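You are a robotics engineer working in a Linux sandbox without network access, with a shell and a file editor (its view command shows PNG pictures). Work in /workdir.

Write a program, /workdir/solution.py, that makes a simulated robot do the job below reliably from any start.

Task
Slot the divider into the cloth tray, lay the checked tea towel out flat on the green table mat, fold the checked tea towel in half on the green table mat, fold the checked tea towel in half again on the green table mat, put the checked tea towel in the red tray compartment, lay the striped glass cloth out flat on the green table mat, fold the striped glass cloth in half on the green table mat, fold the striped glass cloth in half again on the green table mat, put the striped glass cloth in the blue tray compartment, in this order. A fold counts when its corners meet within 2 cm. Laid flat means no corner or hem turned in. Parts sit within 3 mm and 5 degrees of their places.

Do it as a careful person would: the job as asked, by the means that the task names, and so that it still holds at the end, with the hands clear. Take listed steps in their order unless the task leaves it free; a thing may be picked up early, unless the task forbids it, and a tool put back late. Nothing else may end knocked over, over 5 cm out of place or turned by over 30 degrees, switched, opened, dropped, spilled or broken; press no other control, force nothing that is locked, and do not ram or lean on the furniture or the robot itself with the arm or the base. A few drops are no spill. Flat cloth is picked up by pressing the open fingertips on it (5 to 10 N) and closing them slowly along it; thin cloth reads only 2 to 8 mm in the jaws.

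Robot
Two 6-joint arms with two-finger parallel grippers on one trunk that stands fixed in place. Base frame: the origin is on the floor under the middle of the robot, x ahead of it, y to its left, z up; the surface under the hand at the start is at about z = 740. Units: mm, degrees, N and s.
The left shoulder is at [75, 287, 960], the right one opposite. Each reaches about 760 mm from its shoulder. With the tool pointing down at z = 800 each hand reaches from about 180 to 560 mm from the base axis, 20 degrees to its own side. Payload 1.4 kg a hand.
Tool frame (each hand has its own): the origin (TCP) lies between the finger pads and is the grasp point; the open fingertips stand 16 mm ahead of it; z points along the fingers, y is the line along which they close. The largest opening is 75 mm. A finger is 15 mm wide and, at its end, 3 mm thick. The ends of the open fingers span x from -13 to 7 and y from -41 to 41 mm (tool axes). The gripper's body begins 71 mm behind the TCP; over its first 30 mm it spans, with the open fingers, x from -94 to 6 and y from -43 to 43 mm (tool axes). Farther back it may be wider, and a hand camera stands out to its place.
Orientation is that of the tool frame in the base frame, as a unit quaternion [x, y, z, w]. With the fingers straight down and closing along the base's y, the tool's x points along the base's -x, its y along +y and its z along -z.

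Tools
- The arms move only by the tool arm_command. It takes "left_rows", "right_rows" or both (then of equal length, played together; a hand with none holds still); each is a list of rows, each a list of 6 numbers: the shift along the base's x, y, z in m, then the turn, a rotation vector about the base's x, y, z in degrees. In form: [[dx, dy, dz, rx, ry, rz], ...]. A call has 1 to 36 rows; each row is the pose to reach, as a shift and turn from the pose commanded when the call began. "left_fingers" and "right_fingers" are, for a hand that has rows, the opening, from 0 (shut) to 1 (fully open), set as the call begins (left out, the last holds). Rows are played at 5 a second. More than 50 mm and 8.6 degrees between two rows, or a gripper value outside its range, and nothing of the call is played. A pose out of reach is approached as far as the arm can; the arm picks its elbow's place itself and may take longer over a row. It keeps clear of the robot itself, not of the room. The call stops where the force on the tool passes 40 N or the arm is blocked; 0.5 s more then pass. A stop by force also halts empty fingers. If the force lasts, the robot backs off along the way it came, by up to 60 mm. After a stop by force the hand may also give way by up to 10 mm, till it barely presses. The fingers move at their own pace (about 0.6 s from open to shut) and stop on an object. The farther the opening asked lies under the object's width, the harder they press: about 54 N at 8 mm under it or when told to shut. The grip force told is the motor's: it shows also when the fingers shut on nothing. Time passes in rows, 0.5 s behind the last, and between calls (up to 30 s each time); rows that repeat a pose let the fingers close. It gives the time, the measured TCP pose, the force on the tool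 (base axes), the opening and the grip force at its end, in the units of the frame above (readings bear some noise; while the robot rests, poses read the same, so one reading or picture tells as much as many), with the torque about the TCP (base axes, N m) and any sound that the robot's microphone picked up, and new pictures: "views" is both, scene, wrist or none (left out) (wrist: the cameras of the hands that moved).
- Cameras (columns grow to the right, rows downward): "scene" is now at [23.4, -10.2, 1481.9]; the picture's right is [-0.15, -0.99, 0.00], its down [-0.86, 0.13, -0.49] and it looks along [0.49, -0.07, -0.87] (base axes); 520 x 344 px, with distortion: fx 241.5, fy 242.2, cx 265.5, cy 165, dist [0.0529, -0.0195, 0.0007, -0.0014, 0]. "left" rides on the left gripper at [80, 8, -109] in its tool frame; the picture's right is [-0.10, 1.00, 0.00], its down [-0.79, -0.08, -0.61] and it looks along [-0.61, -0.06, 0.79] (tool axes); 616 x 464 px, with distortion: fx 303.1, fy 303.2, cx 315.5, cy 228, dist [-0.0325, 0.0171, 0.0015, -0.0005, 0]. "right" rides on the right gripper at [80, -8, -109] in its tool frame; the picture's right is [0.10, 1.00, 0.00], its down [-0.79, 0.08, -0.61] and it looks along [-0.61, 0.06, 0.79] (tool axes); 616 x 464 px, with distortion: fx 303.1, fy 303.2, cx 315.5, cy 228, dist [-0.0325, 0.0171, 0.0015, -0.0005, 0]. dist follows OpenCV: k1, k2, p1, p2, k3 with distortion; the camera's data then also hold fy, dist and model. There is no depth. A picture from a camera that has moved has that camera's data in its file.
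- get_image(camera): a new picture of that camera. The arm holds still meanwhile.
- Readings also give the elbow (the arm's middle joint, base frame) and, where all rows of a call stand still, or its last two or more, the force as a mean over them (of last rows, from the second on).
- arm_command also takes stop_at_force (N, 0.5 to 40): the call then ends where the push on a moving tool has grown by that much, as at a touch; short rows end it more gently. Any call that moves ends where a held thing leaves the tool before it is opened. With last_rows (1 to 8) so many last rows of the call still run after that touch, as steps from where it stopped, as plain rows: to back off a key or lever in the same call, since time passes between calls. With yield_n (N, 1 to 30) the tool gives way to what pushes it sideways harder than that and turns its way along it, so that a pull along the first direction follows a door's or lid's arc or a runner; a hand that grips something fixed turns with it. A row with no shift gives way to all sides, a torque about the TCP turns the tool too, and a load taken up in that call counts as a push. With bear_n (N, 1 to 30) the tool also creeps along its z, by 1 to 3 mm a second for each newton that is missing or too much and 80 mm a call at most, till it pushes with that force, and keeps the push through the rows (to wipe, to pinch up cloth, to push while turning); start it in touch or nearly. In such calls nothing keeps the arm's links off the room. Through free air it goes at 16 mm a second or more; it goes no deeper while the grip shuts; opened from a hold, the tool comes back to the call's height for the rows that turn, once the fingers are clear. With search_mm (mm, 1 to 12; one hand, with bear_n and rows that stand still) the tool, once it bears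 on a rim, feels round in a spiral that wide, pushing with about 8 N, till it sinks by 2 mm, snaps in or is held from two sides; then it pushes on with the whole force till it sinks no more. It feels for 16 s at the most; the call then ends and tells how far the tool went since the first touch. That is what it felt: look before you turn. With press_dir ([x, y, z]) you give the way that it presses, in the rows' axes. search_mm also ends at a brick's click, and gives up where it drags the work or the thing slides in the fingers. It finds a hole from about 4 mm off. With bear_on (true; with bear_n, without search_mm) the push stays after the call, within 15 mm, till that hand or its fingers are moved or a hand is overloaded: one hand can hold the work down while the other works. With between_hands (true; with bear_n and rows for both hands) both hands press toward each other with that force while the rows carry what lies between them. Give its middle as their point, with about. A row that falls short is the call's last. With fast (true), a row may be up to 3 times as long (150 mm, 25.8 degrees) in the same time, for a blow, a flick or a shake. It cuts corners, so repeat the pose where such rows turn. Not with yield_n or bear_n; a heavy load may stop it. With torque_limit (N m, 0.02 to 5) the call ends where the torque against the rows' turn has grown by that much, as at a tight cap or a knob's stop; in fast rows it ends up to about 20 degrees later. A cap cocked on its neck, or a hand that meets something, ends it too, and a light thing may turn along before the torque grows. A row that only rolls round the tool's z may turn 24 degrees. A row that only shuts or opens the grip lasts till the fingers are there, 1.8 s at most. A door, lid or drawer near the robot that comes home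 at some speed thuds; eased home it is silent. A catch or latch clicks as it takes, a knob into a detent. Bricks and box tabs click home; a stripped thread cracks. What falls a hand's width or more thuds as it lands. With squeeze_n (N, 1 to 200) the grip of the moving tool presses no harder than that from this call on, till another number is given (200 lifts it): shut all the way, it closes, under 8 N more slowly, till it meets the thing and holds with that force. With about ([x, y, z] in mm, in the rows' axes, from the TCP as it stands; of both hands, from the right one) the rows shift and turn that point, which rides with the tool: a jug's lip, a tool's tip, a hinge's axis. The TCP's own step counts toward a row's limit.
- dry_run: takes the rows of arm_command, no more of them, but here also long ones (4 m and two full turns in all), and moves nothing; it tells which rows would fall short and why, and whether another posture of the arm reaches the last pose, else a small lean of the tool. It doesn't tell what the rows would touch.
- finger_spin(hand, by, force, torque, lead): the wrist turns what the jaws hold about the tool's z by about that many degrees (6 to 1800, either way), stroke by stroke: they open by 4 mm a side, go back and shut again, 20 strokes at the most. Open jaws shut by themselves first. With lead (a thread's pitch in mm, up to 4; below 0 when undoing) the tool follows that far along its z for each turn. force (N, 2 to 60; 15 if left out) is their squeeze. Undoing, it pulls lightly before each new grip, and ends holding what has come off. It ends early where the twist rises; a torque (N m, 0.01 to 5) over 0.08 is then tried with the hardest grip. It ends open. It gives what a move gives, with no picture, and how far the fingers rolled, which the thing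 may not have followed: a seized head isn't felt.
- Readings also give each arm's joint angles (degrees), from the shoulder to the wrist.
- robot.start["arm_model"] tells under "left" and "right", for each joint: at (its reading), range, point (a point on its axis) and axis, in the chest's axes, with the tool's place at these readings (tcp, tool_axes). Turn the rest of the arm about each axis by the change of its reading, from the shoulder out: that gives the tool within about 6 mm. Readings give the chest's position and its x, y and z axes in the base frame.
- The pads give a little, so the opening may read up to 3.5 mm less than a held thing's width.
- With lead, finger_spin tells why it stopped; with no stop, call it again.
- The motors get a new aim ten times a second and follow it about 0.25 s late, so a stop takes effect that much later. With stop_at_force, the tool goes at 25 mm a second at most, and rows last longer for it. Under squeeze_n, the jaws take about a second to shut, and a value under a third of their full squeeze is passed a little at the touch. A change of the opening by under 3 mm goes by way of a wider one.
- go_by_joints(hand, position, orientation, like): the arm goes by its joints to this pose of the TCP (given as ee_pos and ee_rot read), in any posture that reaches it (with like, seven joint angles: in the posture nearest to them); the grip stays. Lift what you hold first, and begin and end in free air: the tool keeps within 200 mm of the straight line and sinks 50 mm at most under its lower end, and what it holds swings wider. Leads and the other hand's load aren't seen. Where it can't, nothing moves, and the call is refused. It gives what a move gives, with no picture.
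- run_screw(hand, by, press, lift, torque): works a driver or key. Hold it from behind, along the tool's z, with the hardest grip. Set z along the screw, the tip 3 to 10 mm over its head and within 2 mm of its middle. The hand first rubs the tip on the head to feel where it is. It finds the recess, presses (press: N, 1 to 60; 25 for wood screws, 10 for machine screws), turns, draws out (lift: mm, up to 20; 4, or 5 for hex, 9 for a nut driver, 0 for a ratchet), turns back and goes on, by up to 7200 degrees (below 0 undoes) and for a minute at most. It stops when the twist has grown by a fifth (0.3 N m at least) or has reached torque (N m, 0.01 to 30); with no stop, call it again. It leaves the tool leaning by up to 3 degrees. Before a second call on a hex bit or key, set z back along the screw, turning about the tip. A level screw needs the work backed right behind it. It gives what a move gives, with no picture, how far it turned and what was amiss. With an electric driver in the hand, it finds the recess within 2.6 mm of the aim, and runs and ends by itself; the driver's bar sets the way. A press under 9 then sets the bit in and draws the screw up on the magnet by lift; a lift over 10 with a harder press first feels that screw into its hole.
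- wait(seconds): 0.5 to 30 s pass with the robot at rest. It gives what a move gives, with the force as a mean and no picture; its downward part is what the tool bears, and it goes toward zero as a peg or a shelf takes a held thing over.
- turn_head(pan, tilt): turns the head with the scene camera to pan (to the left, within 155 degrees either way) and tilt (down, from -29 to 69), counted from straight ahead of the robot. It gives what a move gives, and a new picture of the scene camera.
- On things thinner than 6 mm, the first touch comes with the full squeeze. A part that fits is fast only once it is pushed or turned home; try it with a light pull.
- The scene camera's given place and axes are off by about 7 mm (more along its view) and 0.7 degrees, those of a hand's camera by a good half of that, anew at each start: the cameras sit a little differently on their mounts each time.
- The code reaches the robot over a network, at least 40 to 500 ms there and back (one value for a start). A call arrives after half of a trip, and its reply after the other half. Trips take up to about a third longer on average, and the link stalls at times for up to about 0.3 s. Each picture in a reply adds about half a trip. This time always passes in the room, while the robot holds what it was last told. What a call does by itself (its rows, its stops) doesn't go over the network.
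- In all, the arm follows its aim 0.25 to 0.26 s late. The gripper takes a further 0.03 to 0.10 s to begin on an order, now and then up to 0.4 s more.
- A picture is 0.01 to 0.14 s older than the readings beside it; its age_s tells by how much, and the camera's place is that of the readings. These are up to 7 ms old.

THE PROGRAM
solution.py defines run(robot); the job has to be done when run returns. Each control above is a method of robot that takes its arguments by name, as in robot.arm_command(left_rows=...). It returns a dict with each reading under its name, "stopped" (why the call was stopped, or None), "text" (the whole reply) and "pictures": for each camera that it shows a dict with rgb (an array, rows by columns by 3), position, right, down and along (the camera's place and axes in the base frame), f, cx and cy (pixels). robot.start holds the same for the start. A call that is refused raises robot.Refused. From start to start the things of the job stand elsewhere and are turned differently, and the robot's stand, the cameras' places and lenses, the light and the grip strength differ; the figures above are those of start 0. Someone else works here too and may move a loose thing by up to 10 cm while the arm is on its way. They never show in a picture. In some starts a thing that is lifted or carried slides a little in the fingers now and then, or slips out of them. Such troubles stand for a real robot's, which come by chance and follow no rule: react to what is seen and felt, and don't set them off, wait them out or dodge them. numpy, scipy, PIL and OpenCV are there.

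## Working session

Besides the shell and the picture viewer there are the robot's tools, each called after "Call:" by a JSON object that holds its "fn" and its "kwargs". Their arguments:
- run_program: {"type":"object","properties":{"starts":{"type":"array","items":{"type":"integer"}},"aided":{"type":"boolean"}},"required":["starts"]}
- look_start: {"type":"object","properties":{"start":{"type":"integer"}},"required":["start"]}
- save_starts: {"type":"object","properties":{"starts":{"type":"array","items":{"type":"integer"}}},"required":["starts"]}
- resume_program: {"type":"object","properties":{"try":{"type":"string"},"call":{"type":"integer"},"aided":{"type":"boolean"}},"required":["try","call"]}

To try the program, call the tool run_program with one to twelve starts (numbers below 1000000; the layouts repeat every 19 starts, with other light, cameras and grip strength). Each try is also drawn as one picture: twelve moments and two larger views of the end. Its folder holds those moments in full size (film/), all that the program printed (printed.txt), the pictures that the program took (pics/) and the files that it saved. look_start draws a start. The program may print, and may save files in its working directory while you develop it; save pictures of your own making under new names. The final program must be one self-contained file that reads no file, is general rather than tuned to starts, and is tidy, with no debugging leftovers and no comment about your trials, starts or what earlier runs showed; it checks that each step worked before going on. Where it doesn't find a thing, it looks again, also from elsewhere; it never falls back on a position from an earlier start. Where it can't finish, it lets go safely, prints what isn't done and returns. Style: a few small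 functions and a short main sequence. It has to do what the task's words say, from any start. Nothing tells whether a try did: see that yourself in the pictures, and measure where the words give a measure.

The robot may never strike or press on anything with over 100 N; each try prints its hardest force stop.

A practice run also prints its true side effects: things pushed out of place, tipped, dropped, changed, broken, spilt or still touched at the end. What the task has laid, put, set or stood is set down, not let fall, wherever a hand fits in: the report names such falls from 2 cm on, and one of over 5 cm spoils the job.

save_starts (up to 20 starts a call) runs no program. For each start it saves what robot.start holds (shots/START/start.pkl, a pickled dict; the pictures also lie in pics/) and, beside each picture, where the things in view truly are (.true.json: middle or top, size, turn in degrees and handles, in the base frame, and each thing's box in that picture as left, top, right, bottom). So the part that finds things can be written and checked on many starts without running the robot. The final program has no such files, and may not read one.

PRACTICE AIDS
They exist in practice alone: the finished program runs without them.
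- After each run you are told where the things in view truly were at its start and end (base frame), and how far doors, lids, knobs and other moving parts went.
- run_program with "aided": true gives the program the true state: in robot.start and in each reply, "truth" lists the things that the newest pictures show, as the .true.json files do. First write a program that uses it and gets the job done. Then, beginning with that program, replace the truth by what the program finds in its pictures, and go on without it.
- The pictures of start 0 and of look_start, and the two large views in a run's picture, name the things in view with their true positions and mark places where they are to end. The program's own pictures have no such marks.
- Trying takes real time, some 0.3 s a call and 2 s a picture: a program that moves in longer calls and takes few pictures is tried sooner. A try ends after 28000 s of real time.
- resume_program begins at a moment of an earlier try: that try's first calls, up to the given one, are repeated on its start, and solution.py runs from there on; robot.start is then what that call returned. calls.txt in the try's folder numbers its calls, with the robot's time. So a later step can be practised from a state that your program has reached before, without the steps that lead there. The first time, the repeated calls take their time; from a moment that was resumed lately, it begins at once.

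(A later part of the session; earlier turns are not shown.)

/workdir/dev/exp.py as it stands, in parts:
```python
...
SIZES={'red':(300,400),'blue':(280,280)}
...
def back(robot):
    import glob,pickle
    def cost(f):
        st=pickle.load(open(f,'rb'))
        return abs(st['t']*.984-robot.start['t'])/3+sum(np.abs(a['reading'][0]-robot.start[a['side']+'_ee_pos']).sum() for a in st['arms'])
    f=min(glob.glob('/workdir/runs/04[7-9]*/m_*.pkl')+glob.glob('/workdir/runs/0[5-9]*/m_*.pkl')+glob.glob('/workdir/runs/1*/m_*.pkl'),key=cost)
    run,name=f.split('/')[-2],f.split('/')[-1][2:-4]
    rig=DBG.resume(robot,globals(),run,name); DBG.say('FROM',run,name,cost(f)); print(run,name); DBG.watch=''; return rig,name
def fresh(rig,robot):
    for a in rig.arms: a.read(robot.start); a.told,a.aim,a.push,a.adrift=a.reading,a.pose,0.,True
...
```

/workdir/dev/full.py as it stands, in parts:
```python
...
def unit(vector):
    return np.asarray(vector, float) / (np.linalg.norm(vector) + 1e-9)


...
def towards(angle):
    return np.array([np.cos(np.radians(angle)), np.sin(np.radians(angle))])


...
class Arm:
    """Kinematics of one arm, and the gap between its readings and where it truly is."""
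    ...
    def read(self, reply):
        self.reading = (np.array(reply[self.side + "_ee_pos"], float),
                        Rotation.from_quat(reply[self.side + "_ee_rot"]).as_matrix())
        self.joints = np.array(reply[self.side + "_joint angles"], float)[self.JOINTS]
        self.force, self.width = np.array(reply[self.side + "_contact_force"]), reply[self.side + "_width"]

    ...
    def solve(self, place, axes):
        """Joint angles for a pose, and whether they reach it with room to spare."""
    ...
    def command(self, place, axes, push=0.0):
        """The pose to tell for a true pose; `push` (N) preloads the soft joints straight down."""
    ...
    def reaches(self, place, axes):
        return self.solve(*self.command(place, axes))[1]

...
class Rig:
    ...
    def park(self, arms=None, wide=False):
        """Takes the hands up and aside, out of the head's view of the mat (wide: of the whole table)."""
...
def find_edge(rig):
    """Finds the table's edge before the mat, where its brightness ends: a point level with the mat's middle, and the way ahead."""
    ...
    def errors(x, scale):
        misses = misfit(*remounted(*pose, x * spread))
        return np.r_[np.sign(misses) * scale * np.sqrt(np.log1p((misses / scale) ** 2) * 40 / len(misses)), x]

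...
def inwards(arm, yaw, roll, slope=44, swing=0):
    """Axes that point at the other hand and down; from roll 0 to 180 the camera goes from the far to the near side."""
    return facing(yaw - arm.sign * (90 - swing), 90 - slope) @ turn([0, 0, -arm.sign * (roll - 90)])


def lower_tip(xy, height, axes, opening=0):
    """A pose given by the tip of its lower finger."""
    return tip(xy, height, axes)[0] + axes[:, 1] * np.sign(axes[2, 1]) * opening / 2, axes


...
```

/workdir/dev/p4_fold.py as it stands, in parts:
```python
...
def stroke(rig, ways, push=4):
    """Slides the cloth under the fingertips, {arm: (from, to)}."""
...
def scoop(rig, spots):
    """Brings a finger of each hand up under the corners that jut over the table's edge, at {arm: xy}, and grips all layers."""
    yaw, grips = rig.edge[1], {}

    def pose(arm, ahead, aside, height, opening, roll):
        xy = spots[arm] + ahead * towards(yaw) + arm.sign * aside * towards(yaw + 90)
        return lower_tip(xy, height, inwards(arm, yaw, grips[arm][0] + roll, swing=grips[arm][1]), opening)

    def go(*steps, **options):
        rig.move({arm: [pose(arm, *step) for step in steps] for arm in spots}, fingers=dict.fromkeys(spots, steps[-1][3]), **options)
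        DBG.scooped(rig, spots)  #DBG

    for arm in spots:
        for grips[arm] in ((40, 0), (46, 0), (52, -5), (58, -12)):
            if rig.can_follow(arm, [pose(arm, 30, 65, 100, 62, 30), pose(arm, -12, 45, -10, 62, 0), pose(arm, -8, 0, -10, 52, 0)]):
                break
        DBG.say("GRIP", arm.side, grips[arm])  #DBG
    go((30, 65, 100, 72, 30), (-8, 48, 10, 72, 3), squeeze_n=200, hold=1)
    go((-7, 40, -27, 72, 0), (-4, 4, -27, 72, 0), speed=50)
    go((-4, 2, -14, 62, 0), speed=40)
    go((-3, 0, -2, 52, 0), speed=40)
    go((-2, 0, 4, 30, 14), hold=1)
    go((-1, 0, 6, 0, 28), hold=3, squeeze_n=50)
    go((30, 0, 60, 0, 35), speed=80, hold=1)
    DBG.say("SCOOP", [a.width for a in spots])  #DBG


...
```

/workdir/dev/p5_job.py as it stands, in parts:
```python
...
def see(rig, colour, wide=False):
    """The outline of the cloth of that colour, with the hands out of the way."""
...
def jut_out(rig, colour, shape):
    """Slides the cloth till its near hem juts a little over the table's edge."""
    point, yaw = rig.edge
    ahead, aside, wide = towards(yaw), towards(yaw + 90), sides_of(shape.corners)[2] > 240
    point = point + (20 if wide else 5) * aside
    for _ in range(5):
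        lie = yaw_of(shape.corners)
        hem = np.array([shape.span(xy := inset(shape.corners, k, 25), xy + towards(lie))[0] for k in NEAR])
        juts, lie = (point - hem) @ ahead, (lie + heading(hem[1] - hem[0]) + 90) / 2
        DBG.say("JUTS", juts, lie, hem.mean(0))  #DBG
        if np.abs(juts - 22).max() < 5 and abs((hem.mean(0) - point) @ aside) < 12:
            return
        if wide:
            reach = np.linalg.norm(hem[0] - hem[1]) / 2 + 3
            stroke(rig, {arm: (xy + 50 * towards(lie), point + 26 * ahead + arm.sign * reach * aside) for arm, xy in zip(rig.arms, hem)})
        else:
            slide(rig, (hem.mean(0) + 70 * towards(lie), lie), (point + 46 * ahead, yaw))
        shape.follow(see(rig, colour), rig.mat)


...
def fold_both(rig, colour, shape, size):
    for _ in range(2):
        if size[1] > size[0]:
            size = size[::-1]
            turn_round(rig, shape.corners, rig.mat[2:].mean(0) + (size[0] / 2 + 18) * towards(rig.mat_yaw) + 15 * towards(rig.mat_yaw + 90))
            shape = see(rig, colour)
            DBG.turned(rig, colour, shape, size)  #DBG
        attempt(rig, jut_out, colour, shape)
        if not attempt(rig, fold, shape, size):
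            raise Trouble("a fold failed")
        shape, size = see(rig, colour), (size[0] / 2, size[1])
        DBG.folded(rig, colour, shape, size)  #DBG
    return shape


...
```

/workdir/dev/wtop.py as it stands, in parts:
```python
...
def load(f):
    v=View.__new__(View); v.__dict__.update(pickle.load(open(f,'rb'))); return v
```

```bash
cd /workdir && cat dev/dbg.py dev/exp.py dev/e43.py dev/e41.py dev/build.py; cat dev/last.sh dev/lg.sh; ls dev_bak6; grep -n "MARK" runs/081_start137/log.txt; tail -30 runs/081_start137/log.txt
```

```text
import pickle, sys, os, time, cv2, numpy as np
np.set_printoptions(precision=1,suppress=True,linewidth=200)
class Proxy:
    def __init__(s,robot,d): s._r=robot; s._d=d; s.start=robot.start; s.Refused=robot.Refused
    def __getattr__(s,n):
        f=getattr(s._r,n)
        def g(**k):
            s._d.n+=1
            r=f(**k)
            if 't' in r: s._d.t=r['t']
            if r.get('truth'): s._d.truth.update({t['name']:t for t in r['truth']})
            return r
        return g
class Dbg:
    def __init__(s): s.n=0; s.t=0; s.truth={}; s.f=None; s.t0=time.time(); s.k=0
    def wrap(s,robot):
        s.f=open('log.txt','w'); s.truth.update({t['name']:t for t in robot.start.get('truth',[])}); return Proxy(robot,s)
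    def say(s,*a):
        print(f'[{s.n} {s.t:.0f}s]',*[np.round(x,2) if isinstance(x,float) else x for x in a],file=s.f or sys.stdout,flush=True)
    def keep(s,name,o):
        if s.f: pickle.dump(o,open(f'k_{name}.pkl','wb'))
    def img(s,name,rgb):
        if s.f: cv2.imwrite(f'x_{s.n:03d}_{name}.png',np.ascontiguousarray(rgb[...,::-1]))
        else: s.last=rgb
    def moved(s,rig,arms,reply):
        k=2
        while sys._getframe(k).f_code.co_name in('move','carry','go','<lambda>'): k+=1
        who=sys._getframe(k).f_code.co_name
        if who in('grip','park','jump'): who=sys._getframe(k+1).f_code.co_name+'.'+who
        s.say('  .',who,*[f"|{a.side[0]} {a.pose[0]} e{a.pose[0]-a.aim[0]} Fz{a.force[2]:.0f} w{a.width} t{np.degrees(a.pose[1][2,1]):.1f}" for a in arms],reply['stopped'] or '')
        extra=[l for l in reply['text'].split('\n') if not l.startswith(('left_','right_','chest','head','t:','stops so')) and 'joints allow' not in l]
        if extra: s.say('    !',extra)
    def view(s,rig,name,view):
        if not s.f: return
        pickle.dump(dict(view.__dict__,truth=dict(s.truth),mat=rig.mat),open(f'v_{s.n:03d}_{name}.pkl','wb')); s.img(name,view.rgb)
        c=[f"{n[:7]} {np.array(t['corners']).astype(int).tolist()} top {t['top_z']}" for n,t in s.truth.items() if 'corners' in t and n[:7] in getattr(s,'watch','checked striped')]
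        if c: s.say('  pic',name,*c)
    def gaps(s,dye):
        t=s.truth.get({'red':'checked tea towel','blue':'striped glass cloth'}[dye])
        if not t: return ''
        c=np.array(t['corners'])[:,:2]; d=np.linalg.norm(c[:,None]-c,axis=2)
        pr=min((((0,1),(2,3)),((0,3),(1,2))),key=lambda p:d[p[0]]+d[p[1]])
        return f"TRUE pairs {[(c[a]-c[b]).astype(int).tolist() for a,b in pr]} all {d.max():.0f} top {t['top_z']} c {c.astype(int).tolist()}"
    def box(s,view,rays,corners):
        im=np.ascontiguousarray(view.rgb.copy())
        for i in range(8):
            for j in (1,2,4):
                if not i&j: cv2.polylines(im,[np.round(view.pixels(np.linspace(corners[i],corners[i+j],12))*16).astype(np.int32)],False,(0,255,255),1,cv2.LINE_8,4)
        for u,v in view.pixels(view.place+100*rays@view.axes.T).round().astype(int): im[v%im.shape[0],u%im.shape[1]]=(255,0,255)
        s.img('box',im)
    def mark(s,rig,name,**more):
        rig.take(rig.robot.wait(seconds=.5))
        st=dict(arms=[dict(a.__dict__) for a in rig.arms],rig={k:v for k,v in rig.__dict__.items() if k not in('robot','arms','left','right')},n=s.n,more=more,t=s.t)
        pickle.dump(st,open(f'm_{name}.pkl','wb')); s.say('MARK',name,'call',s.n,f'real {time.time()-s.t0:.0f}')
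    def resume(s,robot,G,run,name):
        st=pickle.load(open(f'/workdir/runs/{run}/m_{name}.pkl','rb'))
        rig=G['Rig'].__new__(G['Rig']); rig.robot=s.wrap(robot); rig.__dict__.update(st['rig']); s.n=st['n']; s.t=st['t']
        s.say('resume',robot.start.get('t'),st['t'],robot.start.get('left_ee_pos'),st['arms'][0]['reading'][0],robot.start.get('right_ee_pos'),st['arms'][1]['reading'][0])
        rig.arms=tuple(G['Arm'].__new__(G['Arm']) for _ in range(2))
        for a,d in zip(rig.arms,st['arms']): a.push=0.; a.adrift=False; a.__dict__.update(d)
        rig.left,rig.right=rig.arms; s.more=st['more']
        return rig
DBG=Dbg()
def topview(view,z=741,res=1.5,box=(250,880,-300,450)):
    X,Y=np.meshgrid(np.arange(box[1],box[0],-res),np.arange(box[3],box[2],-res),indexing='ij')
    uv=view.pixels(np.c_[X.ravel(),Y.ravel(),np.full(X.size,z)]).reshape(*X.shape,2).astype(np.float32)
    im=cv2.remap(view.rgb,uv[...,0],uv[...,1],cv2.INTER_CUBIC)
    for x in range(300,box[1],100):
        for y in range(-600,box[3],100):
            u,v=int((box[3]-y)/res),int((box[1]-x)/res); cv2.drawMarker(im,(u,v),(0,0,0),0,5)
    return im
Dbg.top=lambda s,view,name='top',**k: s.img(name,topview(view,**k))
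Dbg.shot=lambda s,rig,arm=None: rig.look(arm)
def variant(n,tag):
    for k in range(1000):
        try: os.close(os.open(f'/workdir/dev/lock/{tag}_{k}',os.O_CREAT|os.O_EXCL)); return k%n
        except FileExistsError: pass
Dbg.variant=lambda s,n,tag: variant(n,tag)
Dbg.hook=lambda s,*a: None

def wtops(s,rig,name,c,rx=190,ry=150,res=1.):
    ims=[]
    for a in rig.arms:
        v=rig.look(a); im=topview(v,z=743,res=res,box=(int(c[0])-rx,int(c[0])+rx,int(c[1])-ry,int(c[1])+ry))
        for b in rig.arms:
            p=b.pose[0]+b.pose[1]@np.array([7,0,16.]); cv2.drawMarker(im,(int((int(c[1])+ry-p[1])/res),int((int(c[0])+rx-p[0])/res)),(255,255,0),1,9)
        ims.append(im)
    s.img(name,np.hstack(ims))
Dbg.wtops=wtops
Dbg.o=[1,1,0,0]; Dbg.yaw1=-10
import dbg
SIZES={'red':(300,400),'blue':(280,280)}
def cu_pose(arm,xy,d,lo=-20):
    for lean in range(lo,60,4):
        ax=facing(arm.bearing(xy),lean); cam=ax@arm.mount[1]
        place=at(xy,MAT_Z)-cam@unit([0,-0.26,1])*d-ax@arm.mount[0]
        if arm.reaches(place,ax): break
    return place,ax
def over(rig,xy,name,arm=None,r=135,d=340,res=1.):
    arm=arm or rig.right
    rig.play({arm:[raised(arm.aim,40),cu_pose(arm,xy,d)]},hold=2,fingers={arm:75},speed=240)
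    rx,ry=np.broadcast_to(r,2)
    DBG.top(rig.look(arm),name,res=res,z=745,box=(int(xy[0])-rx,int(xy[0])+rx,int(xy[1])-ry,int(xy[1])+ry))
def begin(robot):
    rig=Rig(DBG.wrap(robot)); DBG.watch=''
    rig.park(wide=True); find_mat(rig)
    for a in rig.arms: calibrate(rig,a); rig.park(wide=True)
    DBG.mark(rig,'cal'); return rig
def guarded(f):
    def g(robot):
        try: f(robot)
        except Exception:
            import traceback; DBG.say('CRASH',traceback.format_exc()[-900:])
    return g
def crop(rig,name,box=(170,50,380,230)):
    v=rig.look(); DBG.img(name,cv2.resize(v.rgb[box[1]:box[3],box[0]:box[2]],None,fx=1.6,fy=1.6,interpolation=cv2.INTER_CUBIC))
def report(name,shape,size):
    c,short=shape.fit(size); out=(np.abs((shape.border-c.mean(0))@np.array([towards(yaw_of(c)),towards(yaw_of(c)+90)]).T)-np.divide(size,2)).max(0)
    DBG.say('FOLD',name,f'area {shape.area/np.prod(size):.2f}',short.max(1),'out',out,sides_of(shape.corners),c.mean(0),yaw_of(c)); return c
def both(rig,name):
    DBG.img(name,np.hstack([rig.look(a).rgb[0:400,130:500] for a in rig.arms]))
def corner_cu(rig,xy,name,L=None):
    L=L or rig.left; rig.play({L:[raised(L.aim,40),cu_pose(L,xy,200,10)]},hold=2,fingers={L:75},speed=240)
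    DBG.top(rig.look(L),name,res=.5,z=744,box=(int(xy[0])-45,int(xy[0])+35,int(xy[1])-40,int(xy[1])+40))
def all3(rig,name):
    ims=[rig.look(a).rgb for a in rig.arms]; v=rig.look(); h=cv2.resize(v.rgb[30:250,130:380],None,fx=464/220,fy=464/220,interpolation=cv2.INTER_CUBIC)
    DBG.img(name,np.hstack(ims+[h[:464]]))
def folded(rig,colour,shape,size):
    n='half' if size[1]>240 else 'quarter'
    q=report(n,shape,size)
    if n=='half':
        over(rig,q.mean(0),'half',rig.left,(125,175),420,1.2); corner_cu(rig,q[1],'hcl'); rig.park(); corner_cu(rig,q[0],'hcr',rig.right)
    else: over(rig,q.mean(0),'quarter'); rig.park(); corner_cu(rig,q[1],'corner')
    rig.park(); DBG.mark(rig,n+colour)
def turned(rig,colour,shape,size):
    n='turned' if size[1]>240 else 'hturned'; report(n,shape,size); DBG.top(rig.look(),n,res=1.6,box=(280,740,-230,200)); DBG.mark(rig,n+colour)
def corner(plan,mask,guess,c):
    im=plan.rgb.copy(); im[mask^ndi.binary_erosion(mask)]=(0,255,255)
    for p,col in ((guess,(0,0,0)),(c,(255,255,0))):
        if p is not None: cv2.drawMarker(im,tuple(int(v) for v in ((p-plan.origin)/plan.step)[::-1]),col,0,7)
    DBG.img('target',im[::-1,::-1])
DBG.turned=turned; DBG.corner=corner; DBG.spoke=.7; DBG.o=[6,0]
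def back(robot):
    import glob,pickle
    def cost(f):
        st=pickle.load(open(f,'rb'))
        return abs(st['t']*.984-robot.start['t'])/3+sum(np.abs(a['reading'][0]-robot.start[a['side']+'_ee_pos']).sum() for a in st['arms'])
    f=min(glob.glob('/workdir/runs/04[7-9]*/m_*.pkl')+glob.glob('/workdir/runs/0[5-9]*/m_*.pkl')+glob.glob('/workdir/runs/1*/m_*.pkl'),key=cost)
    run,name=f.split('/')[-2],f.split('/')[-1][2:-4]
    rig=DBG.resume(robot,globals(),run,name); DBG.say('FROM',run,name,cost(f)); print(run,name); DBG.watch=''; return rig,name
def fresh(rig,robot):
    for a in rig.arms: a.read(robot.start); a.told,a.aim,a.push,a.adrift=a.reading,a.pose,0.,True
DBG.folded=folded; DBG.over=over; DBG.both=both; DBG.all3=all3; DBG.watch=''; DBG.crop=crop
DBG.sc=[]; DBG.pics=(1,3,6)
def scooped(rig,spots):
    k=len(DBG.sc); DBG.sc.append(np.vstack([rig.look(x).rgb[70:270,205:425] for x in spots]) if k in DBG.pics else None)
    out=[]
    for x in spots:
        p,ax=x.pose; t=p+ax@TIP-ax[:,1]*np.sign(ax[2,1])*x.width/2; out.append(np.r_[t[:2]-spots[x],t[2]-741,x.width])
    DBG.say('SP',*out)
    if k==6: DBG.img('scoop',np.hstack([i for i in DBG.sc if i is not None])); DBG.sc=[]
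def landed(rig):
    DBG.say('LAND',*[f'{x.pose[0]-x.aim[0]} {x.width}' for x in rig.arms])
    DBG.img('landed',np.hstack([rig.look(x).rgb[70:270,205:425] for x in rig.arms]))
DBG.scooped=scooped; DBG.landed=landed
exec(open('/workdir/dev/exp.py').read())
@guarded
def run(robot):
    rig,name=back(robot); colour='red'; size=SIZES[colour]; fresh(rig,robot)
    rig.park(); find_edge(rig); shape=see(rig,colour); fold_both(rig,colour,shape,size)
exec(open('/workdir/dev/exp.py').read())
_run=run
@guarded
def run(robot):
    V=DBG.variant(12,'v'); DBG.yaw1=-15; o=(-2,-5,-8)[V%3]; DBG.o=[o,o,19,2]
    w=DBG.wrap
    def wrap(r): p=w(r); DBG.say('VARIANT',V); DBG.say('TAG',o); return p
    DBG.wrap=wrap; _run(robot)
import sys,glob,re
parts=sorted(glob.glob('/workdir/dev/p[0-9]_*.py'))
if sys.argv[1]=='final':
    s='\n\n'.join(open(p).read() for p in parts)
    s=''.join(l for l in s.splitlines(True) if '#DBG' not in l)
    open('/workdir/solution.py','w').write(s)
else:
    s='\n\n'.join(open(p).read() for p in parts)
    s="import sys; sys.path.insert(0,'/workdir/dev')\nfrom dbg import DBG\n"+s
    open('/workdir/dev/full.py','w').write(s)
    if sys.argv[1]!='lib':
        if sys.argv[1]!='dev': s+='\n\n'+open(sys.argv[1]).read()
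        open('/workdir/solution.py','w').write(s)
#!/bin/bash
r=$(ls -d /workdir/runs/* | tail -1); grep -vE "  \. |FROM|resume|TEDGE|${X:-\] SP |MARK}" $r/log.txt | cut -c1-170 | tail -${T:-30}; rm -f /workdir/v.png; python3 /workdir/dev/grid.py '' "$@"
#!/bin/bash
# lg.sh RUN [regex]
for d in $(ls -d /workdir/runs/$1_*); do echo "== ${d##*/}"; grep -hE "${2:-flat\?|FOLD|MISHAP|CRASH|TROUBLE|VARI}" $d/log.txt | sed -E 's/\.[0-9]?([] ])/\1/g; s/  */ /g; s/\[ /[/g; s/ \]/]/g' | cut -c1-140; done
__pycache__
build.py
cal1.py
cal2.py
cal3.py
cal4.py
cal5.py
cal6.py
cal7.py
clr.py
dbg.py
e1.py
e10.py
e11.py
e12.py
e13.py
e14.py
e15.py
e16.py
e17.py
e18.py
e19.py
e2.py
e20.py
e21.py
e22.py
e23.py
e24.py
e25.py
e26.py
e27.py
e28.py
e29.py
e3.py
e30.py
e31.py
e32.py
e33.py
e34.py
e35.py
e36.py
e37.py
e38.py
e39.py
e4.py
e40.py
e41.py
e42.py
e42a.py
e42b.py
e5.py
e6.py
e7.py
e8.py
e9.py
exp.py
exp_old.py
flats.py
full.py
halves.py
kin.py
last.sh
lg.sh
lib0.py
lock
mont.py
off.py
p1_core.py
p2_divider.py
p3_cloth.py
p4_fold.py
p5_job.py
rows.py
sheet.py
show.sh
stack.py
t1.py
t2.py
t3.py
tv.py
wtop.py
17:[123 222s] MARK turnedred call 123 real 45
[145 263s]   . touch |l [312.4 104.6 784. ] e[ 1.6 -0.7  2. ] Fz2 w8.4 t-0.1 |r [ 316.2 -137.8  783.7] e[0.9 1.5 1.7] Fz3 w8.5 t0.1 
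[146 264s]   . touch |l [311.3 104.8 766.1] e[ 0.5 -0.6  1.1] Fz1 w8.4 t-0.1 |r [ 316.5 -138.   766.2] e[1.1 1.2 1.2] Fz1 w8.5 t0.1 
[147 266s]   . touch |l [309.2 106.5 758.6] e[-1.   0.5 -0.4] Fz4 w8.3 t-0.1 |r [ 315.  -138.9  758.7] e[ 0.8  1.6 -0.3] Fz4 w8.5 t0.1 
[148 267s]   . stroke |l [308.5 106.3 758.4] e[ 4.8 -2.8  1.4] Fz5 w8.4 t-0.0 |r [ 313.5 -138.4  758.6] e[8.8 3.2 1.6] Fz5 w8.5 t-0.1 
[149 268s]   . stroke |l [307.6 107.8 797.3] e[-0.9  1.6 -1.1] Fz-2 w8.4 t-0.1 |r [ 312.1 -138.9  796.6] e[-1.5 -0.5 -2. ] Fz-2 w8.5 t-0.0 
[150 271s]   . see.park |l [323.3 356.4 960.9] e[-0.8  0.2  0.9] Fz-3 w8.4 t0.0 |r [ 325.4 -355.2  960.5] e[1.3 0.9 0.5] Fz0 w8.5 t0.1 
[151 271s] JUTS [16.9 15.3] 0.47 [256.4 -16.1]
[152 275s]   . touch |l [312.2 106.7 783.5] e[1.4 0.4 1.5] Fz1 w8.4 t-0.2 |r [ 314.3 -138.1  783.2] e[0.8 0.1 1.2] Fz2 w8.5 t0.3 
[153 276s]   . touch |l [311.9 106.3 766.8] e[ 1.  -0.   1.8] Fz1 w8.4 t-0.2 |r [ 313.9 -137.8  766.8] e[0.5 0.5 1.8] Fz1 w8.5 t0.2 
[154 278s]   . touch |l [309.9 108.1 758.3] e[ 0.1  1.7 -0.7] Fz4 w8.3 t0.1 |r [ 313.7 -137.3  758.5] e[ 0.7  1.4 -0.5] Fz5 w8.5 t0.2 
[155 279s]   . stroke |l [308.7 107.3 758.4] e[ 4.9 -1.8  1.4] Fz5 w8.3 t0.2 |r [ 312.8 -137.6  758.5] e[8.1 4.  1.5] Fz6 w8.5 t0.1 
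[156 280s]   . stroke |l [308.1 109.1 796.5] e[-0.6  1.8 -1.9] Fz-1 w8.4 t0.2 |r [ 312.8 -139.2  796.8] e[-0.  -1.7 -1.7] Fz0 w8.5 t0.3 
[157 283s]   . see.park |l [324.2 356.8 959.9] e[ 0.1  0.6 -0.1] Fz-0 w8.4 t0.2 |r [ 323.7 -355.6  959.7] e[-0.4  0.4 -0.3] Fz0 w8.5 t-0.1 
[158 283s] JUT 17.4 [272.2 108.3] [546.  127.9]
[158 283s] JUT 16.27 [ 272.8 -146.2] [ 561.6 -167.9]
[159 283s] GRIP left (40, 0)
[163 283s] GRIP right (58, -12)
[164 291s]   . scoop |l [297.4 152.7 806.4] e[0. 0. 0.] Fz2 w72.0 t26.5 |r [ 313.7 -194.   814. ] e[0. 0. 0.] Fz0 w71.5 t-11.5 
[164 291s]     ! ['right hand out of reach, approached as far as the arm can: row 19 (row 19: joint 6 at its end (1 is at the shoulder); short by 19.0 mm and 6.0 degrees)']
[164 291s] MISHAP fold out of reach
[165 292s]   . let_go.grip |l [297.2 152.6 806. ] e[-0.2 -0.1 -0.3] Fz1 w40.4 t26.6 |r [ 311.9 -193.   814.1] e[-1.8  1.   0.2] Fz-0 w39.4 t-11.5 
[165 292s] CRASH Traceback (most recent call last):
  File "<string>", line 21, in g
  File "solution.py", line 1306, in run
    rig.park(); find_edge(rig); shape=see(rig,colour); fold_both(rig,colour,shape,size)
                                                       ~~~~~~~~~^^^^^^^^^^^^^^^^^^^^^^^
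  File "solution.py", line 1255, in fold_both
    raise Trouble("a fold failed")
<run_path>.Trouble: a fold failed
```

```bash
cd /workdir && grep -n "DBG" dev_bak6/p[1-5]_*.py | grep -v "#DBG"; python3 - <<'E'
import glob
s='\n\n'.join(open(p).read() for p in sorted(glob.glob('/workdir/dev_bak6/p[0-9]_*.py')))
s=''.join(l for l in s.splitlines(True) if '#DBG' not in l)
for k,v in enumerate([-2,-2,19,2]): s=s.replace(f'DBG.o[{k}]',str(v))
s=s.replace('DBG.yaw1','-15')
print([l for l in s.splitlines() if 'DBG' in l])
open('/workdir/fallback.py','w').write('"""Slots the divider into the tray, then flattens, folds and stows the two cloths."""\n'+s)
E
```

```text
dev_bak6/p4_fold.py:141:    near, far = near + 26 * along + DBG.o[0] * lay, far - 24 * along + DBG.o[1] * lay
dev_bak6/p4_fold.py:142:    spots = {right: (far, stance(right, far, heading(along) + DBG.yaw1, 30)), left: (near, stance(left, near, heading(along) + DBG.yaw1, 24))}
dev_bak6/p4_fold.py:147:                            rolled(arm, turn([0, 0, -DBG.yaw1]) @ axes, rolls[arm is right]))
dev_bak6/p4_fold.py:219:        ends[arm] = shape.span(b - along, b)[1] - (jut + DBG.o[2]) * along
[]
```

```bash
cd /workdir && python3 -c "
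import ast; ast.parse(open('fallback.py').read())" && cp fallback.py solution.py
```

```text
(no output)
```

Call:
{"fn": "run_program", "kwargs": {"starts": [189]}}

```text
start 189: the program ran to its end; ended at 807 s after 390 calls; force stops 1, the hardest at 54 N; side effects: none; picture: runs/082_start189/film.png
truly, at the start (base frame, mm): cloth tray middle [505.0, -430.0, 760.0], turned -90.0 degrees; tray divider middle [538.0, -266.0, 766.0], turned -1.0 degrees; checked tea towel middle [607.0, 301.0, 754.0]; green table mat top [575.0, -30.0, 741.0], turned -90.0 degrees; red tray compartment top [603.0, -430.0, 746.0], turned -90.0 degrees; striped glass cloth middle [398.0, 305.0, 750.0]; blue tray compartment top [407.0, -430.0, 746.0], turned -90.0 degrees; lemon curd jar middle [385.0, -660.0, 766.0], turned -90.0 degrees; plum jam jar middle [375.0, -755.0, 766.0], turned -90.0 degrees; shortbread box middle [505.0, -660.0, 756.0], turned 3.0 degrees; fudge box middle [490.0, -750.0, 755.0], turned -4.0 degrees
truly, at the end (base frame, mm): cloth tray middle [505.0, -430.0, 760.0], turned -90.0 degrees; tray divider middle [504.0, -429.0, 772.0], turned -90.0 degrees; checked tea towel middle [604.0, -411.0, 752.0]; green table mat top [575.0, -30.0, 741.0], turned -90.0 degrees; red tray compartment top [603.0, -430.0, 746.0], turned -90.0 degrees; striped glass cloth middle [464.0, -49.0, 744.0]; blue tray compartment top [407.0, -430.0, 746.0], turned -90.0 degrees; lemon curd jar middle [385.0, -660.0, 766.0], turned -90.0 degrees; plum jam jar middle [375.0, -755.0, 766.0], turned -90.0 degrees; shortbread box middle [505.0, -660.0, 756.0], turned 3.0 degrees; fudge box middle [490.0, -750.0, 755.0], turned -4.0 degrees
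truly, parts that move: brown carton left top flap turns from 90 (shut) to 0 (open) degrees: 0 at the start, 0 to 0 on the way, 0 at the end; brown carton left wall turns from 90 (shut) to 0 (open) degrees: 2 at the start, 2 to 2 on the way, 2 at the end; brown carton front top flap turns from 90 (shut) to 0 (open) degrees: 0 at the start, 0 to 0 on the way, 0 at the end
fetch: stopped in row 12 (left hand): the force on the tool passed its limit at 54 N (the readings are from after the stop); the commanded pose is now the measured one
hang: out of reach
hang: out of reach
Not done: the striped glass cloth (it would not lie flat).
```

```bash
cd /workdir && ls runs/082_start189 runs/082_start189/pics | head -30; ls runs/082_start189/pics | wc -l; ls runs/082_start189/pics | grep scene.png | tail -30 | tr '\n' ' '; cut -c1-200 runs/082_start189/calls.txt | sed -n '195,240p'
```

```text
runs/082_start189:
calls.txt
film
film.png
pics
printed.txt
solution.py

runs/082_start189/pics:
000_left.json
000_left.png
000_right.json
000_right.png
000_scene.json
000_scene.png
002_scene.json
002_scene.png
005_left.json
005_left.png
009_left.json
009_left.png
012_left.json
012_left.png
016_left.json
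016_left.png
019_left.json
019_left.png
023_left.json
023_left.png
026_left.json
124
139_scene.png 154_scene.png 162_scene.png 169_scene.png 190_scene.png 197_scene.png 204_scene.png 221_scene.png 223_scene.png 230_scene.png 247_scene.png 255_scene.png 262_scene.png 269_scene.png 276_scene.png 283_scene.png 290_scene.png 306_scene.png 313_scene.png 320_scene.png 327_scene.png 347_scene.png 354_scene.png 361_scene.png 375_scene.png 382_scene.png 389_scene.png 396_scene.png 409_scene.png 416_scene.png 195 371.4 s arm_command
196 375.1 s arm_command
197 376.9 s arm_command
198 380.2 s arm_command
199 380.4 s get_image
200 384.6 s arm_command
201 385.9 s arm_command
202 387.8 s arm_command
203 388.9 s arm_command
204 390.0 s arm_command
205 391.7 s arm_command
206 393.4 s arm_command
207 394.5 s arm_command
208 400.2 s arm_command
209 401.8 s arm_command
210 405.1 s arm_command
211 408.2 s arm_command
212 409.3 s arm_command
213 412.0 s arm_command
214 415.2 s arm_command
215 415.6 s get_image
216 420.1 s arm_command
217 421.4 s arm_command
218 422.9 s arm_command
219 426.8 s arm_command
220 428.1 s arm_command
221 431.3 s arm_command
222 432.2 s go_by_joints
223 432.4 s get_image
224 435.7 s arm_command
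225 437.0 s arm_command
226 439.0 s arm_command
227 444.0 s arm_command
228 446.0 s arm_command
229 449.5 s arm_command
230 449.7 s get_image
231 452.9 s arm_command
232 454.2 s arm_command
233 455.8 s arm_command
234 460.8 s arm_command
235 462.9 s arm_command
236 466.4 s arm_command
237 466.6 s get_image
238 469.9 s arm_command
239 471.3 s arm_command
240 472.8 s arm_command
```

View /workdir/runs/082_start189/film.png

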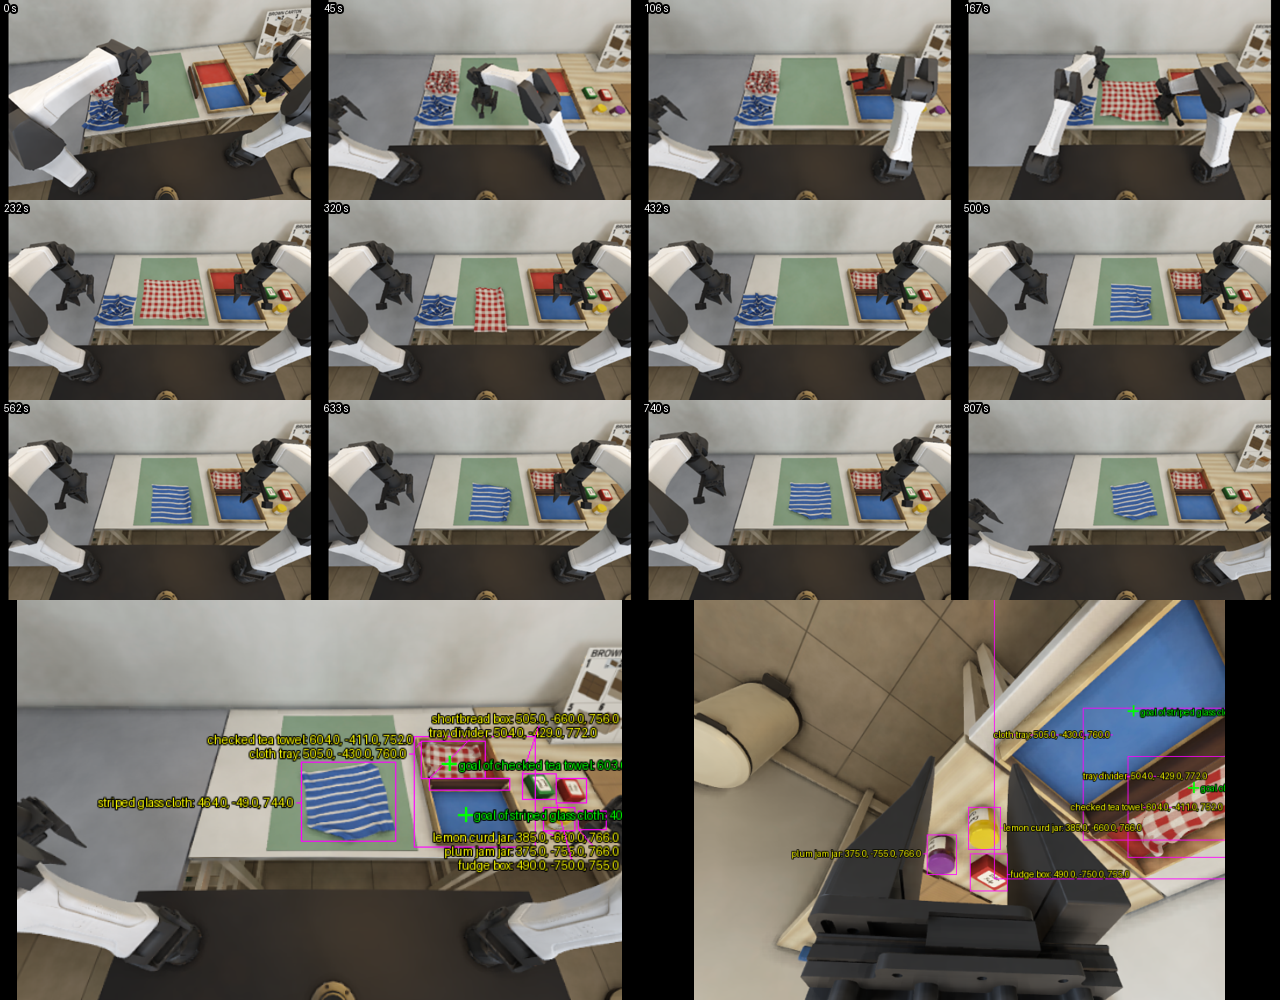

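```bash
cd /workdir && python3 - <<'E'
import cv2,glob,numpy as np
fs=[f for f in sorted(glob.glob('runs/082_start189/pics/*_scene.png')) if int(f.split('/')[-1][:3])>=240]
ims=[]
for f in fs:
    im=cv2.imread(f)[85:235,150:350]; im=cv2.resize(im,None,fx=1.5,fy=1.5,interpolation=cv2.INTER_CUBIC); cv2.putText(im,f.split('/')[-1][:3],(3,14),0,.5,(0,0,0),1); ims.append(im)
while len(ims)%5: ims.append(ims[0]*0)
cv2.imwrite('v.png',np.vstack([np.hstack(ims[i:i+5]) for i in range(0,len(ims),5)]))
E
sed -n '1,3p;216,223p' runs/082_start189/calls.txt; cat runs/082_start189/printed.txt
```

```text
1 3.2 s arm_command
2 4.5 s turn_head
3 6.8 s go_by_joints
216 420.1 s arm_command
217 421.4 s arm_command
218 422.9 s arm_command
219 426.8 s arm_command
220 428.1 s arm_command
221 431.3 s arm_command
222 432.2 s go_by_joints
223 432.4 s get_image
fetch: stopped in row 12 (left hand): the force on the tool passed its limit at 54 N (the readings are from after the stop); the commanded pose is now the measured one
hang: out of reach
hang: out of reach
Not done: the striped glass cloth (it would not lie flat).
```

View /workdir/v.png

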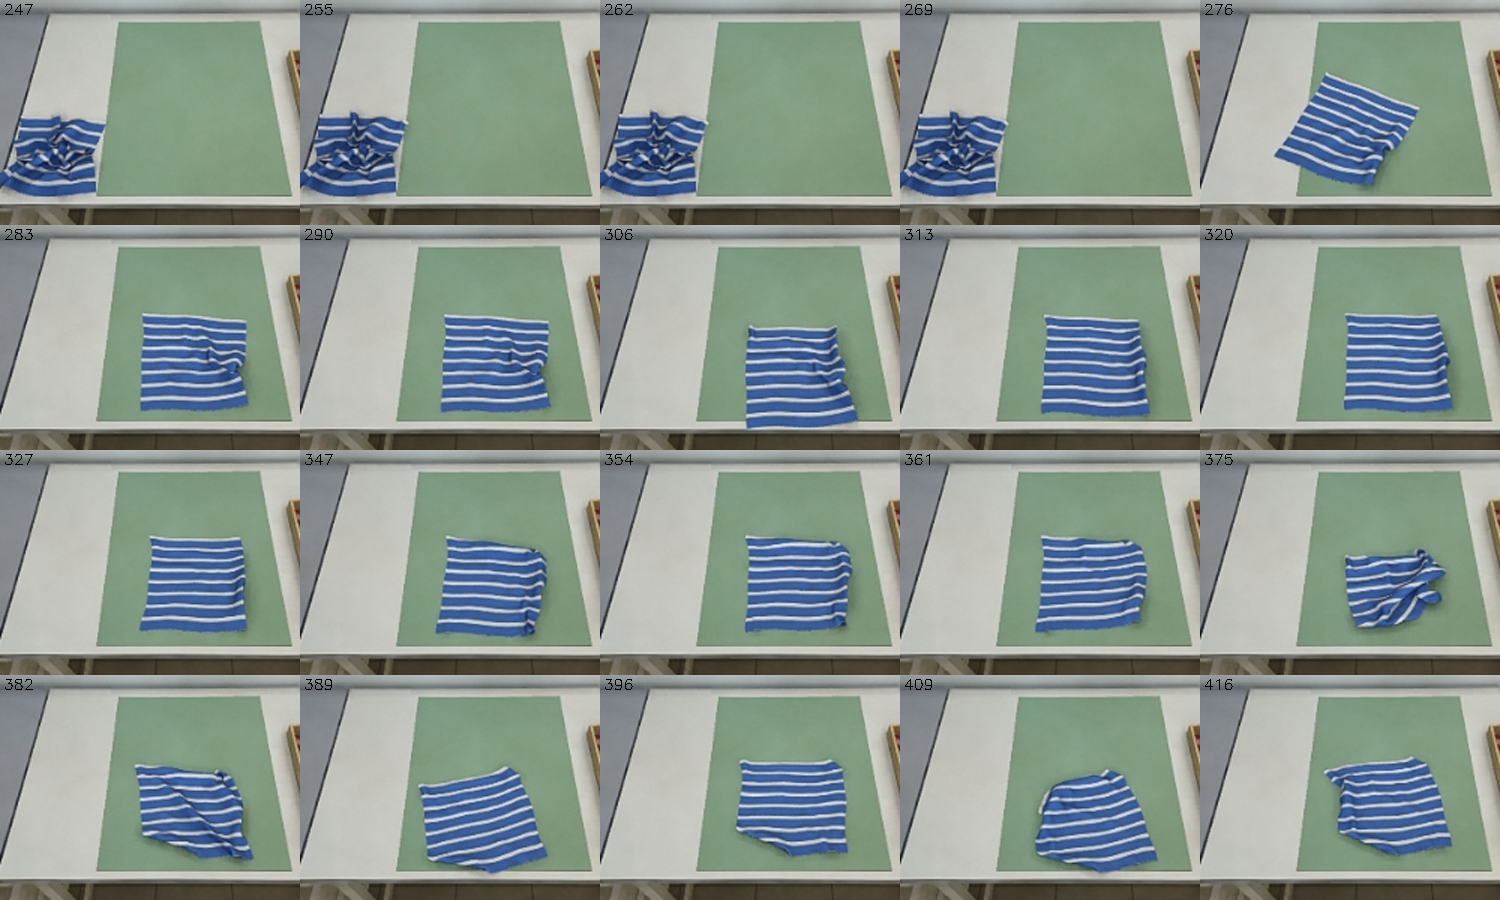

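```bash
cd /workdir && python3 dev/build.py lib && cat > dev/k2.py <<'E'
exec(open('/workdir/dev/full.py').read())
import pickle
st=pickle.load(open('/workdir/runs/081_start137/m_turnedred.pkl','rb'))
arms=[Arm.__new__(Arm) for _ in range(2)]
for a,d in zip(arms,st['arms']): a.__dict__.update(d)
L,R=arms
def joints(a,pose):
    lim=a.limits.copy(); a.limits=lim*1.; a.limits[5]=[-200,200]
    j,ok=a.solve(*a.command(*pose)); a.limits=lim; return j,ok
if __name__=='__main__':
    print(R.limits, R.errors[:6], L.errors[:6])
    for a in arms:
      for y in (100,130,150,175,200):
        print(a.side,y,end=' ')
        for roll,swing in ((40,0),(46,0),(52,-5),(58,-12),(50,0),(56,0),(50,10),(56,10),(62,10)):
            j,ok=joints(a,lower_tip(np.array([264,a.sign*y]),-27,inwards(a,0,roll,swing=swing),72))
            print(f'({roll},{swing}) {j[5]:.0f}/{j[4]:.0f}/{j[3]:.0f}{"" if ok else "!"}',end='  ')
        print()
E
python3 dev/k2.py
```

```text
[[-148.  173.]
 [ -88.  118.]
 [   2.  175.]
 [ -88.   88.]
 [   2.  178.]
 [-118.  118.]] [-0.7 -0.6 -0.5 -1.7 -1.5  1.4] [ 0.2 -0.6 -0.1  3.4  1.  -0.5]
left 100 (40,0) -99/51/-36  (46,0) -94/50/-34  (52,-5) -96/48/-25  (58,-12) -101/45/-13  (50,0) -91/50/-33  (56,0) -86/50/-31  (50,10) -77/57/-46  (56,10) -72/56/-44  (62,10) -68/55/-43  
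left 130 (40,0) -109/47/-30  (46,0) -103/47/-28  (52,-5) -106/45/-18  (58,-12) -110/44/-6  (50,0) -100/47/-27  (56,0) -95/47/-25  (50,10) -85/52/-42  (56,10) -81/52/-40  (62,10) -76/51/-38  
left 150 (40,0) -116/45/-24  (46,0) -111/45/-22  (52,-5) -113/44/-12  (58,-12) -118/43/-1  (50,0) -107/45/-21  (56,0) -102/45/-19  (50,10) -92/50/-37  (56,10) -87/49/-35  (62,10) -82/49/-33  
left 175 (40,0) -127/44/-15  (46,0) -121/44/-13  (52,-5) -123/43/-4  (58,-12) -127/43/7  (50,0) -117/44/-12  (56,0) -112/44/-11  (50,10) -102/47/-29  (56,10) -97/46/-27  (62,10) -92/46/-25  
left 200 (40,0) -139/43/-5  (46,0) -132/43/-4  (52,-5) -133/43/4  (58,-12) -136/44/14  (50,0) -128/43/-3  (56,0) -122/43/-2  (50,10) -113/44/-19  (56,10) -107/44/-17  (62,10) -102/44/-16  
right 100 (40,0) -101/53/-27  (46,0) -95/53/-25  (52,-5) -97/50/-16  (58,-12) -102/48/-5  (50,0) -92/53/-24  (56,0) -87/53/-22  (50,10) -79/59/-36  (56,10) -74/59/-35  (62,10) -69/58/-33  
right 130 (40,0) -108/50/-22  (46,0) -103/50/-20  (52,-5) -105/48/-11  (58,-12) -110/46/1  (50,0) -99/50/-19  (56,0) -94/50/-18  (50,10) -86/56/-33  (56,10) -81/55/-32  (62,10) -76/55/-30  
right 150 (40,0) -115/49/-18  (46,0) -109/49/-16  (52,-5) -111/47/-7  (58,-12) -116/46/5  (50,0) -105/49/-15  (56,0) -100/48/-13  (50,10) -91/53/-30  (56,10) -86/53/-28  (62,10) -81/52/-26  
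right 175 (40,0) -124/47/-11  (46,0) -118/47/-9  (52,-5) -120/46/-0  (58,-12) -124/45/11  (50,0) -114/47/-8  (56,0) -108/47/-7  (50,10) -99/50/-24  (56,10) -94/50/-22  (62,10) -89/50/-21  
right 200 (40,0) -133/46/-2  (46,0) -127/46/-1  (52,-5) -129/45/7  (58,-12) -133/46/18  (50,0) -123/46/-0  (56,0) -118/46/1  (50,10) -108/48/-16  (56,10) -103/48/-15  (62,10) -98/48/-13  
```

```bash
cd /workdir && python3 - <<'E'
import re
p='dev/p4_fold.py'; s=open(p).read()
s=s.replace('''        return lower_tip(xy, height, inwards(arm, yaw, grips[arm][0] + roll, swing=grips[arm][1]), opening)
''','''        poses = [lower_tip(xy, height, inwards(arm, yaw, grips[arm][0] + roll, swing=grips[arm][1] + more), opening) for more in range(0, 20, 2)]
        return next((tried for tried in poses if arm.reaches(*tried)), poses[-1])
''')
s=s.replace("go((30, 65, 100, 72, 30), (-8, 48, 10, 72, 3), squeeze_n=200, hold=1)","go((30, 55, 100, 72, 30), (-8, 44, 10, 72, 6), squeeze_n=200, hold=1)")
s=s.replace("go((-7, 40, -27, 72, 0), (-4, 4, -27, 72, 0), speed=50)","go((-7, 38, -27, 72, 0), (-4, 4, -27, 72, 0), speed=50)")
s=s.replace("[pose(arm, 30, 65, 100, 62, 30), pose(arm, -12, 45, -10, 62, 0), pose(arm, -8, 0, -10, 52, 0)]","[pose(arm, 30, 55, 100, 62, 30), pose(arm, -12, 40, -10, 62, 0), pose(arm, -8, 0, -10, 52, 0)]")
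open(p,'w').write(s)
p='dev/p5_job.py'; s=open(p).read()
s=s.replace("point = point + (20 if wide else 5) * aside","point = point + (28 if wide else 5) * aside")
s=s.replace('''            stroke(rig, {arm: (xy + 50 * towards(lie), point + 26 * ahead + arm.sign * reach * aside) for arm, xy in zip(rig.arms, hem)})
''','''            ways = {arm: (xy + 50 * towards(lie), point + 28 * ahead + arm.sign * reach * aside) for arm, xy in zip(rig.arms, hem)}
            stroke(rig, {arm: (start, end + 7 * unit(end - start)) for arm, (start, end) in ways.items()})
''')
s=s.replace("+ 15 * towards(rig.mat_yaw + 90))","+ 28 * towards(rig.mat_yaw + 90))")
open(p,'w').write(s)
E
cat > dev/e44.py <<'E'
exec(open('/workdir/dev/exp.py').read())
@guarded
def run(robot):
    rig,name=back(robot); colour=name[-3:].replace('lue','blue'); size=SIZES[colour]; fresh(rig,robot)
    rig.park()
    if getattr(rig,'edge',None) is None: find_edge(rig)
    shape=see(rig,colour)
    if name.startswith('turned'): size=size[::-1]
    fold_both(rig,colour,shape,size)
E
python3 dev/build.py dev/e44.py; sed -n '105,126p' runs/081_start137/calls.txt; wc -l runs/081_start137/calls.txt
```

```text
105 186.8 s arm_command
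106 187.0 s get_image
107 185.2 s wait
108 186.7 s arm_command
109 187.6 s go_by_joints
110 188.5 s go_by_joints
111 193.0 s arm_command
112 193.2 s get_image
113 197.9 s arm_command
114 198.1 s get_image
115 203.9 s arm_command
116 205.3 s arm_command
117 207.5 s arm_command
118 214.2 s arm_command
119 215.9 s arm_command
120 220.4 s arm_command
121 220.7 s get_image
122 221.2 s get_image
123 222.5 s wait
124 225.4 s arm_command
125 226.9 s arm_command
126 228.3 s arm_command
165 runs/081_start137/calls.txt
```

```bash
cd /workdir && sed -i 's/+ 28 \* towards(rig.mat_yaw + 90))/+ 12 * towards(rig.mat_yaw + 90))/' dev/p5_job.py && python3 dev/build.py dev/e44.py
```

```text
(no output)
```

Call:
{"fn": "resume_program", "kwargs": {"try": "081_start137", "call": 123}}

```text
start 137: the program ran to its end; ended at 407 s after 111 calls; force stops 0; side effects: none; picture: runs/083_start137/film.png
truly, at the start (base frame, mm): cloth tray middle [499.0, -427.0, 760.0], turned -89.0 degrees; tray divider middle [570.0, -261.0, 766.0], turned -1.0 degrees; checked tea towel middle [607.0, 301.0, 754.0]; green table mat top [575.0, -30.0, 741.0], turned -90.0 degrees; red tray compartment top [597.0, -425.0, 746.0], turned -89.0 degrees; striped glass cloth middle [398.0, 305.0, 750.0]; blue tray compartment top [401.0, -428.0, 746.0], turned -89.0 degrees; lemon curd jar middle [385.0, -660.0, 766.0], turned -90.0 degrees; plum jam jar middle [375.0, -755.0, 766.0], turned -90.0 degrees; shortbread box middle [505.0, -660.0, 756.0], turned 3.0 degrees; fudge box middle [490.0, -750.0, 755.0], turned -4.0 degrees
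truly, at the end (base frame, mm): cloth tray middle [499.0, -427.0, 760.0], turned -89.0 degrees; tray divider middle [498.0, -426.0, 772.0], turned -89.0 degrees; checked tea towel middle [479.0, -49.0, 747.0]; green table mat top [575.0, -30.0, 741.0], turned -90.0 degrees; red tray compartment top [597.0, -425.0, 746.0], turned -89.0 degrees; striped glass cloth middle [398.0, 304.0, 750.0]; blue tray compartment top [401.0, -428.0, 746.0], turned -89.0 degrees; lemon curd jar middle [385.0, -660.0, 766.0], turned -90.0 degrees; shortbread box middle [505.0, -660.0, 756.0], turned 3.0 degrees
081_start137 turnedred
```

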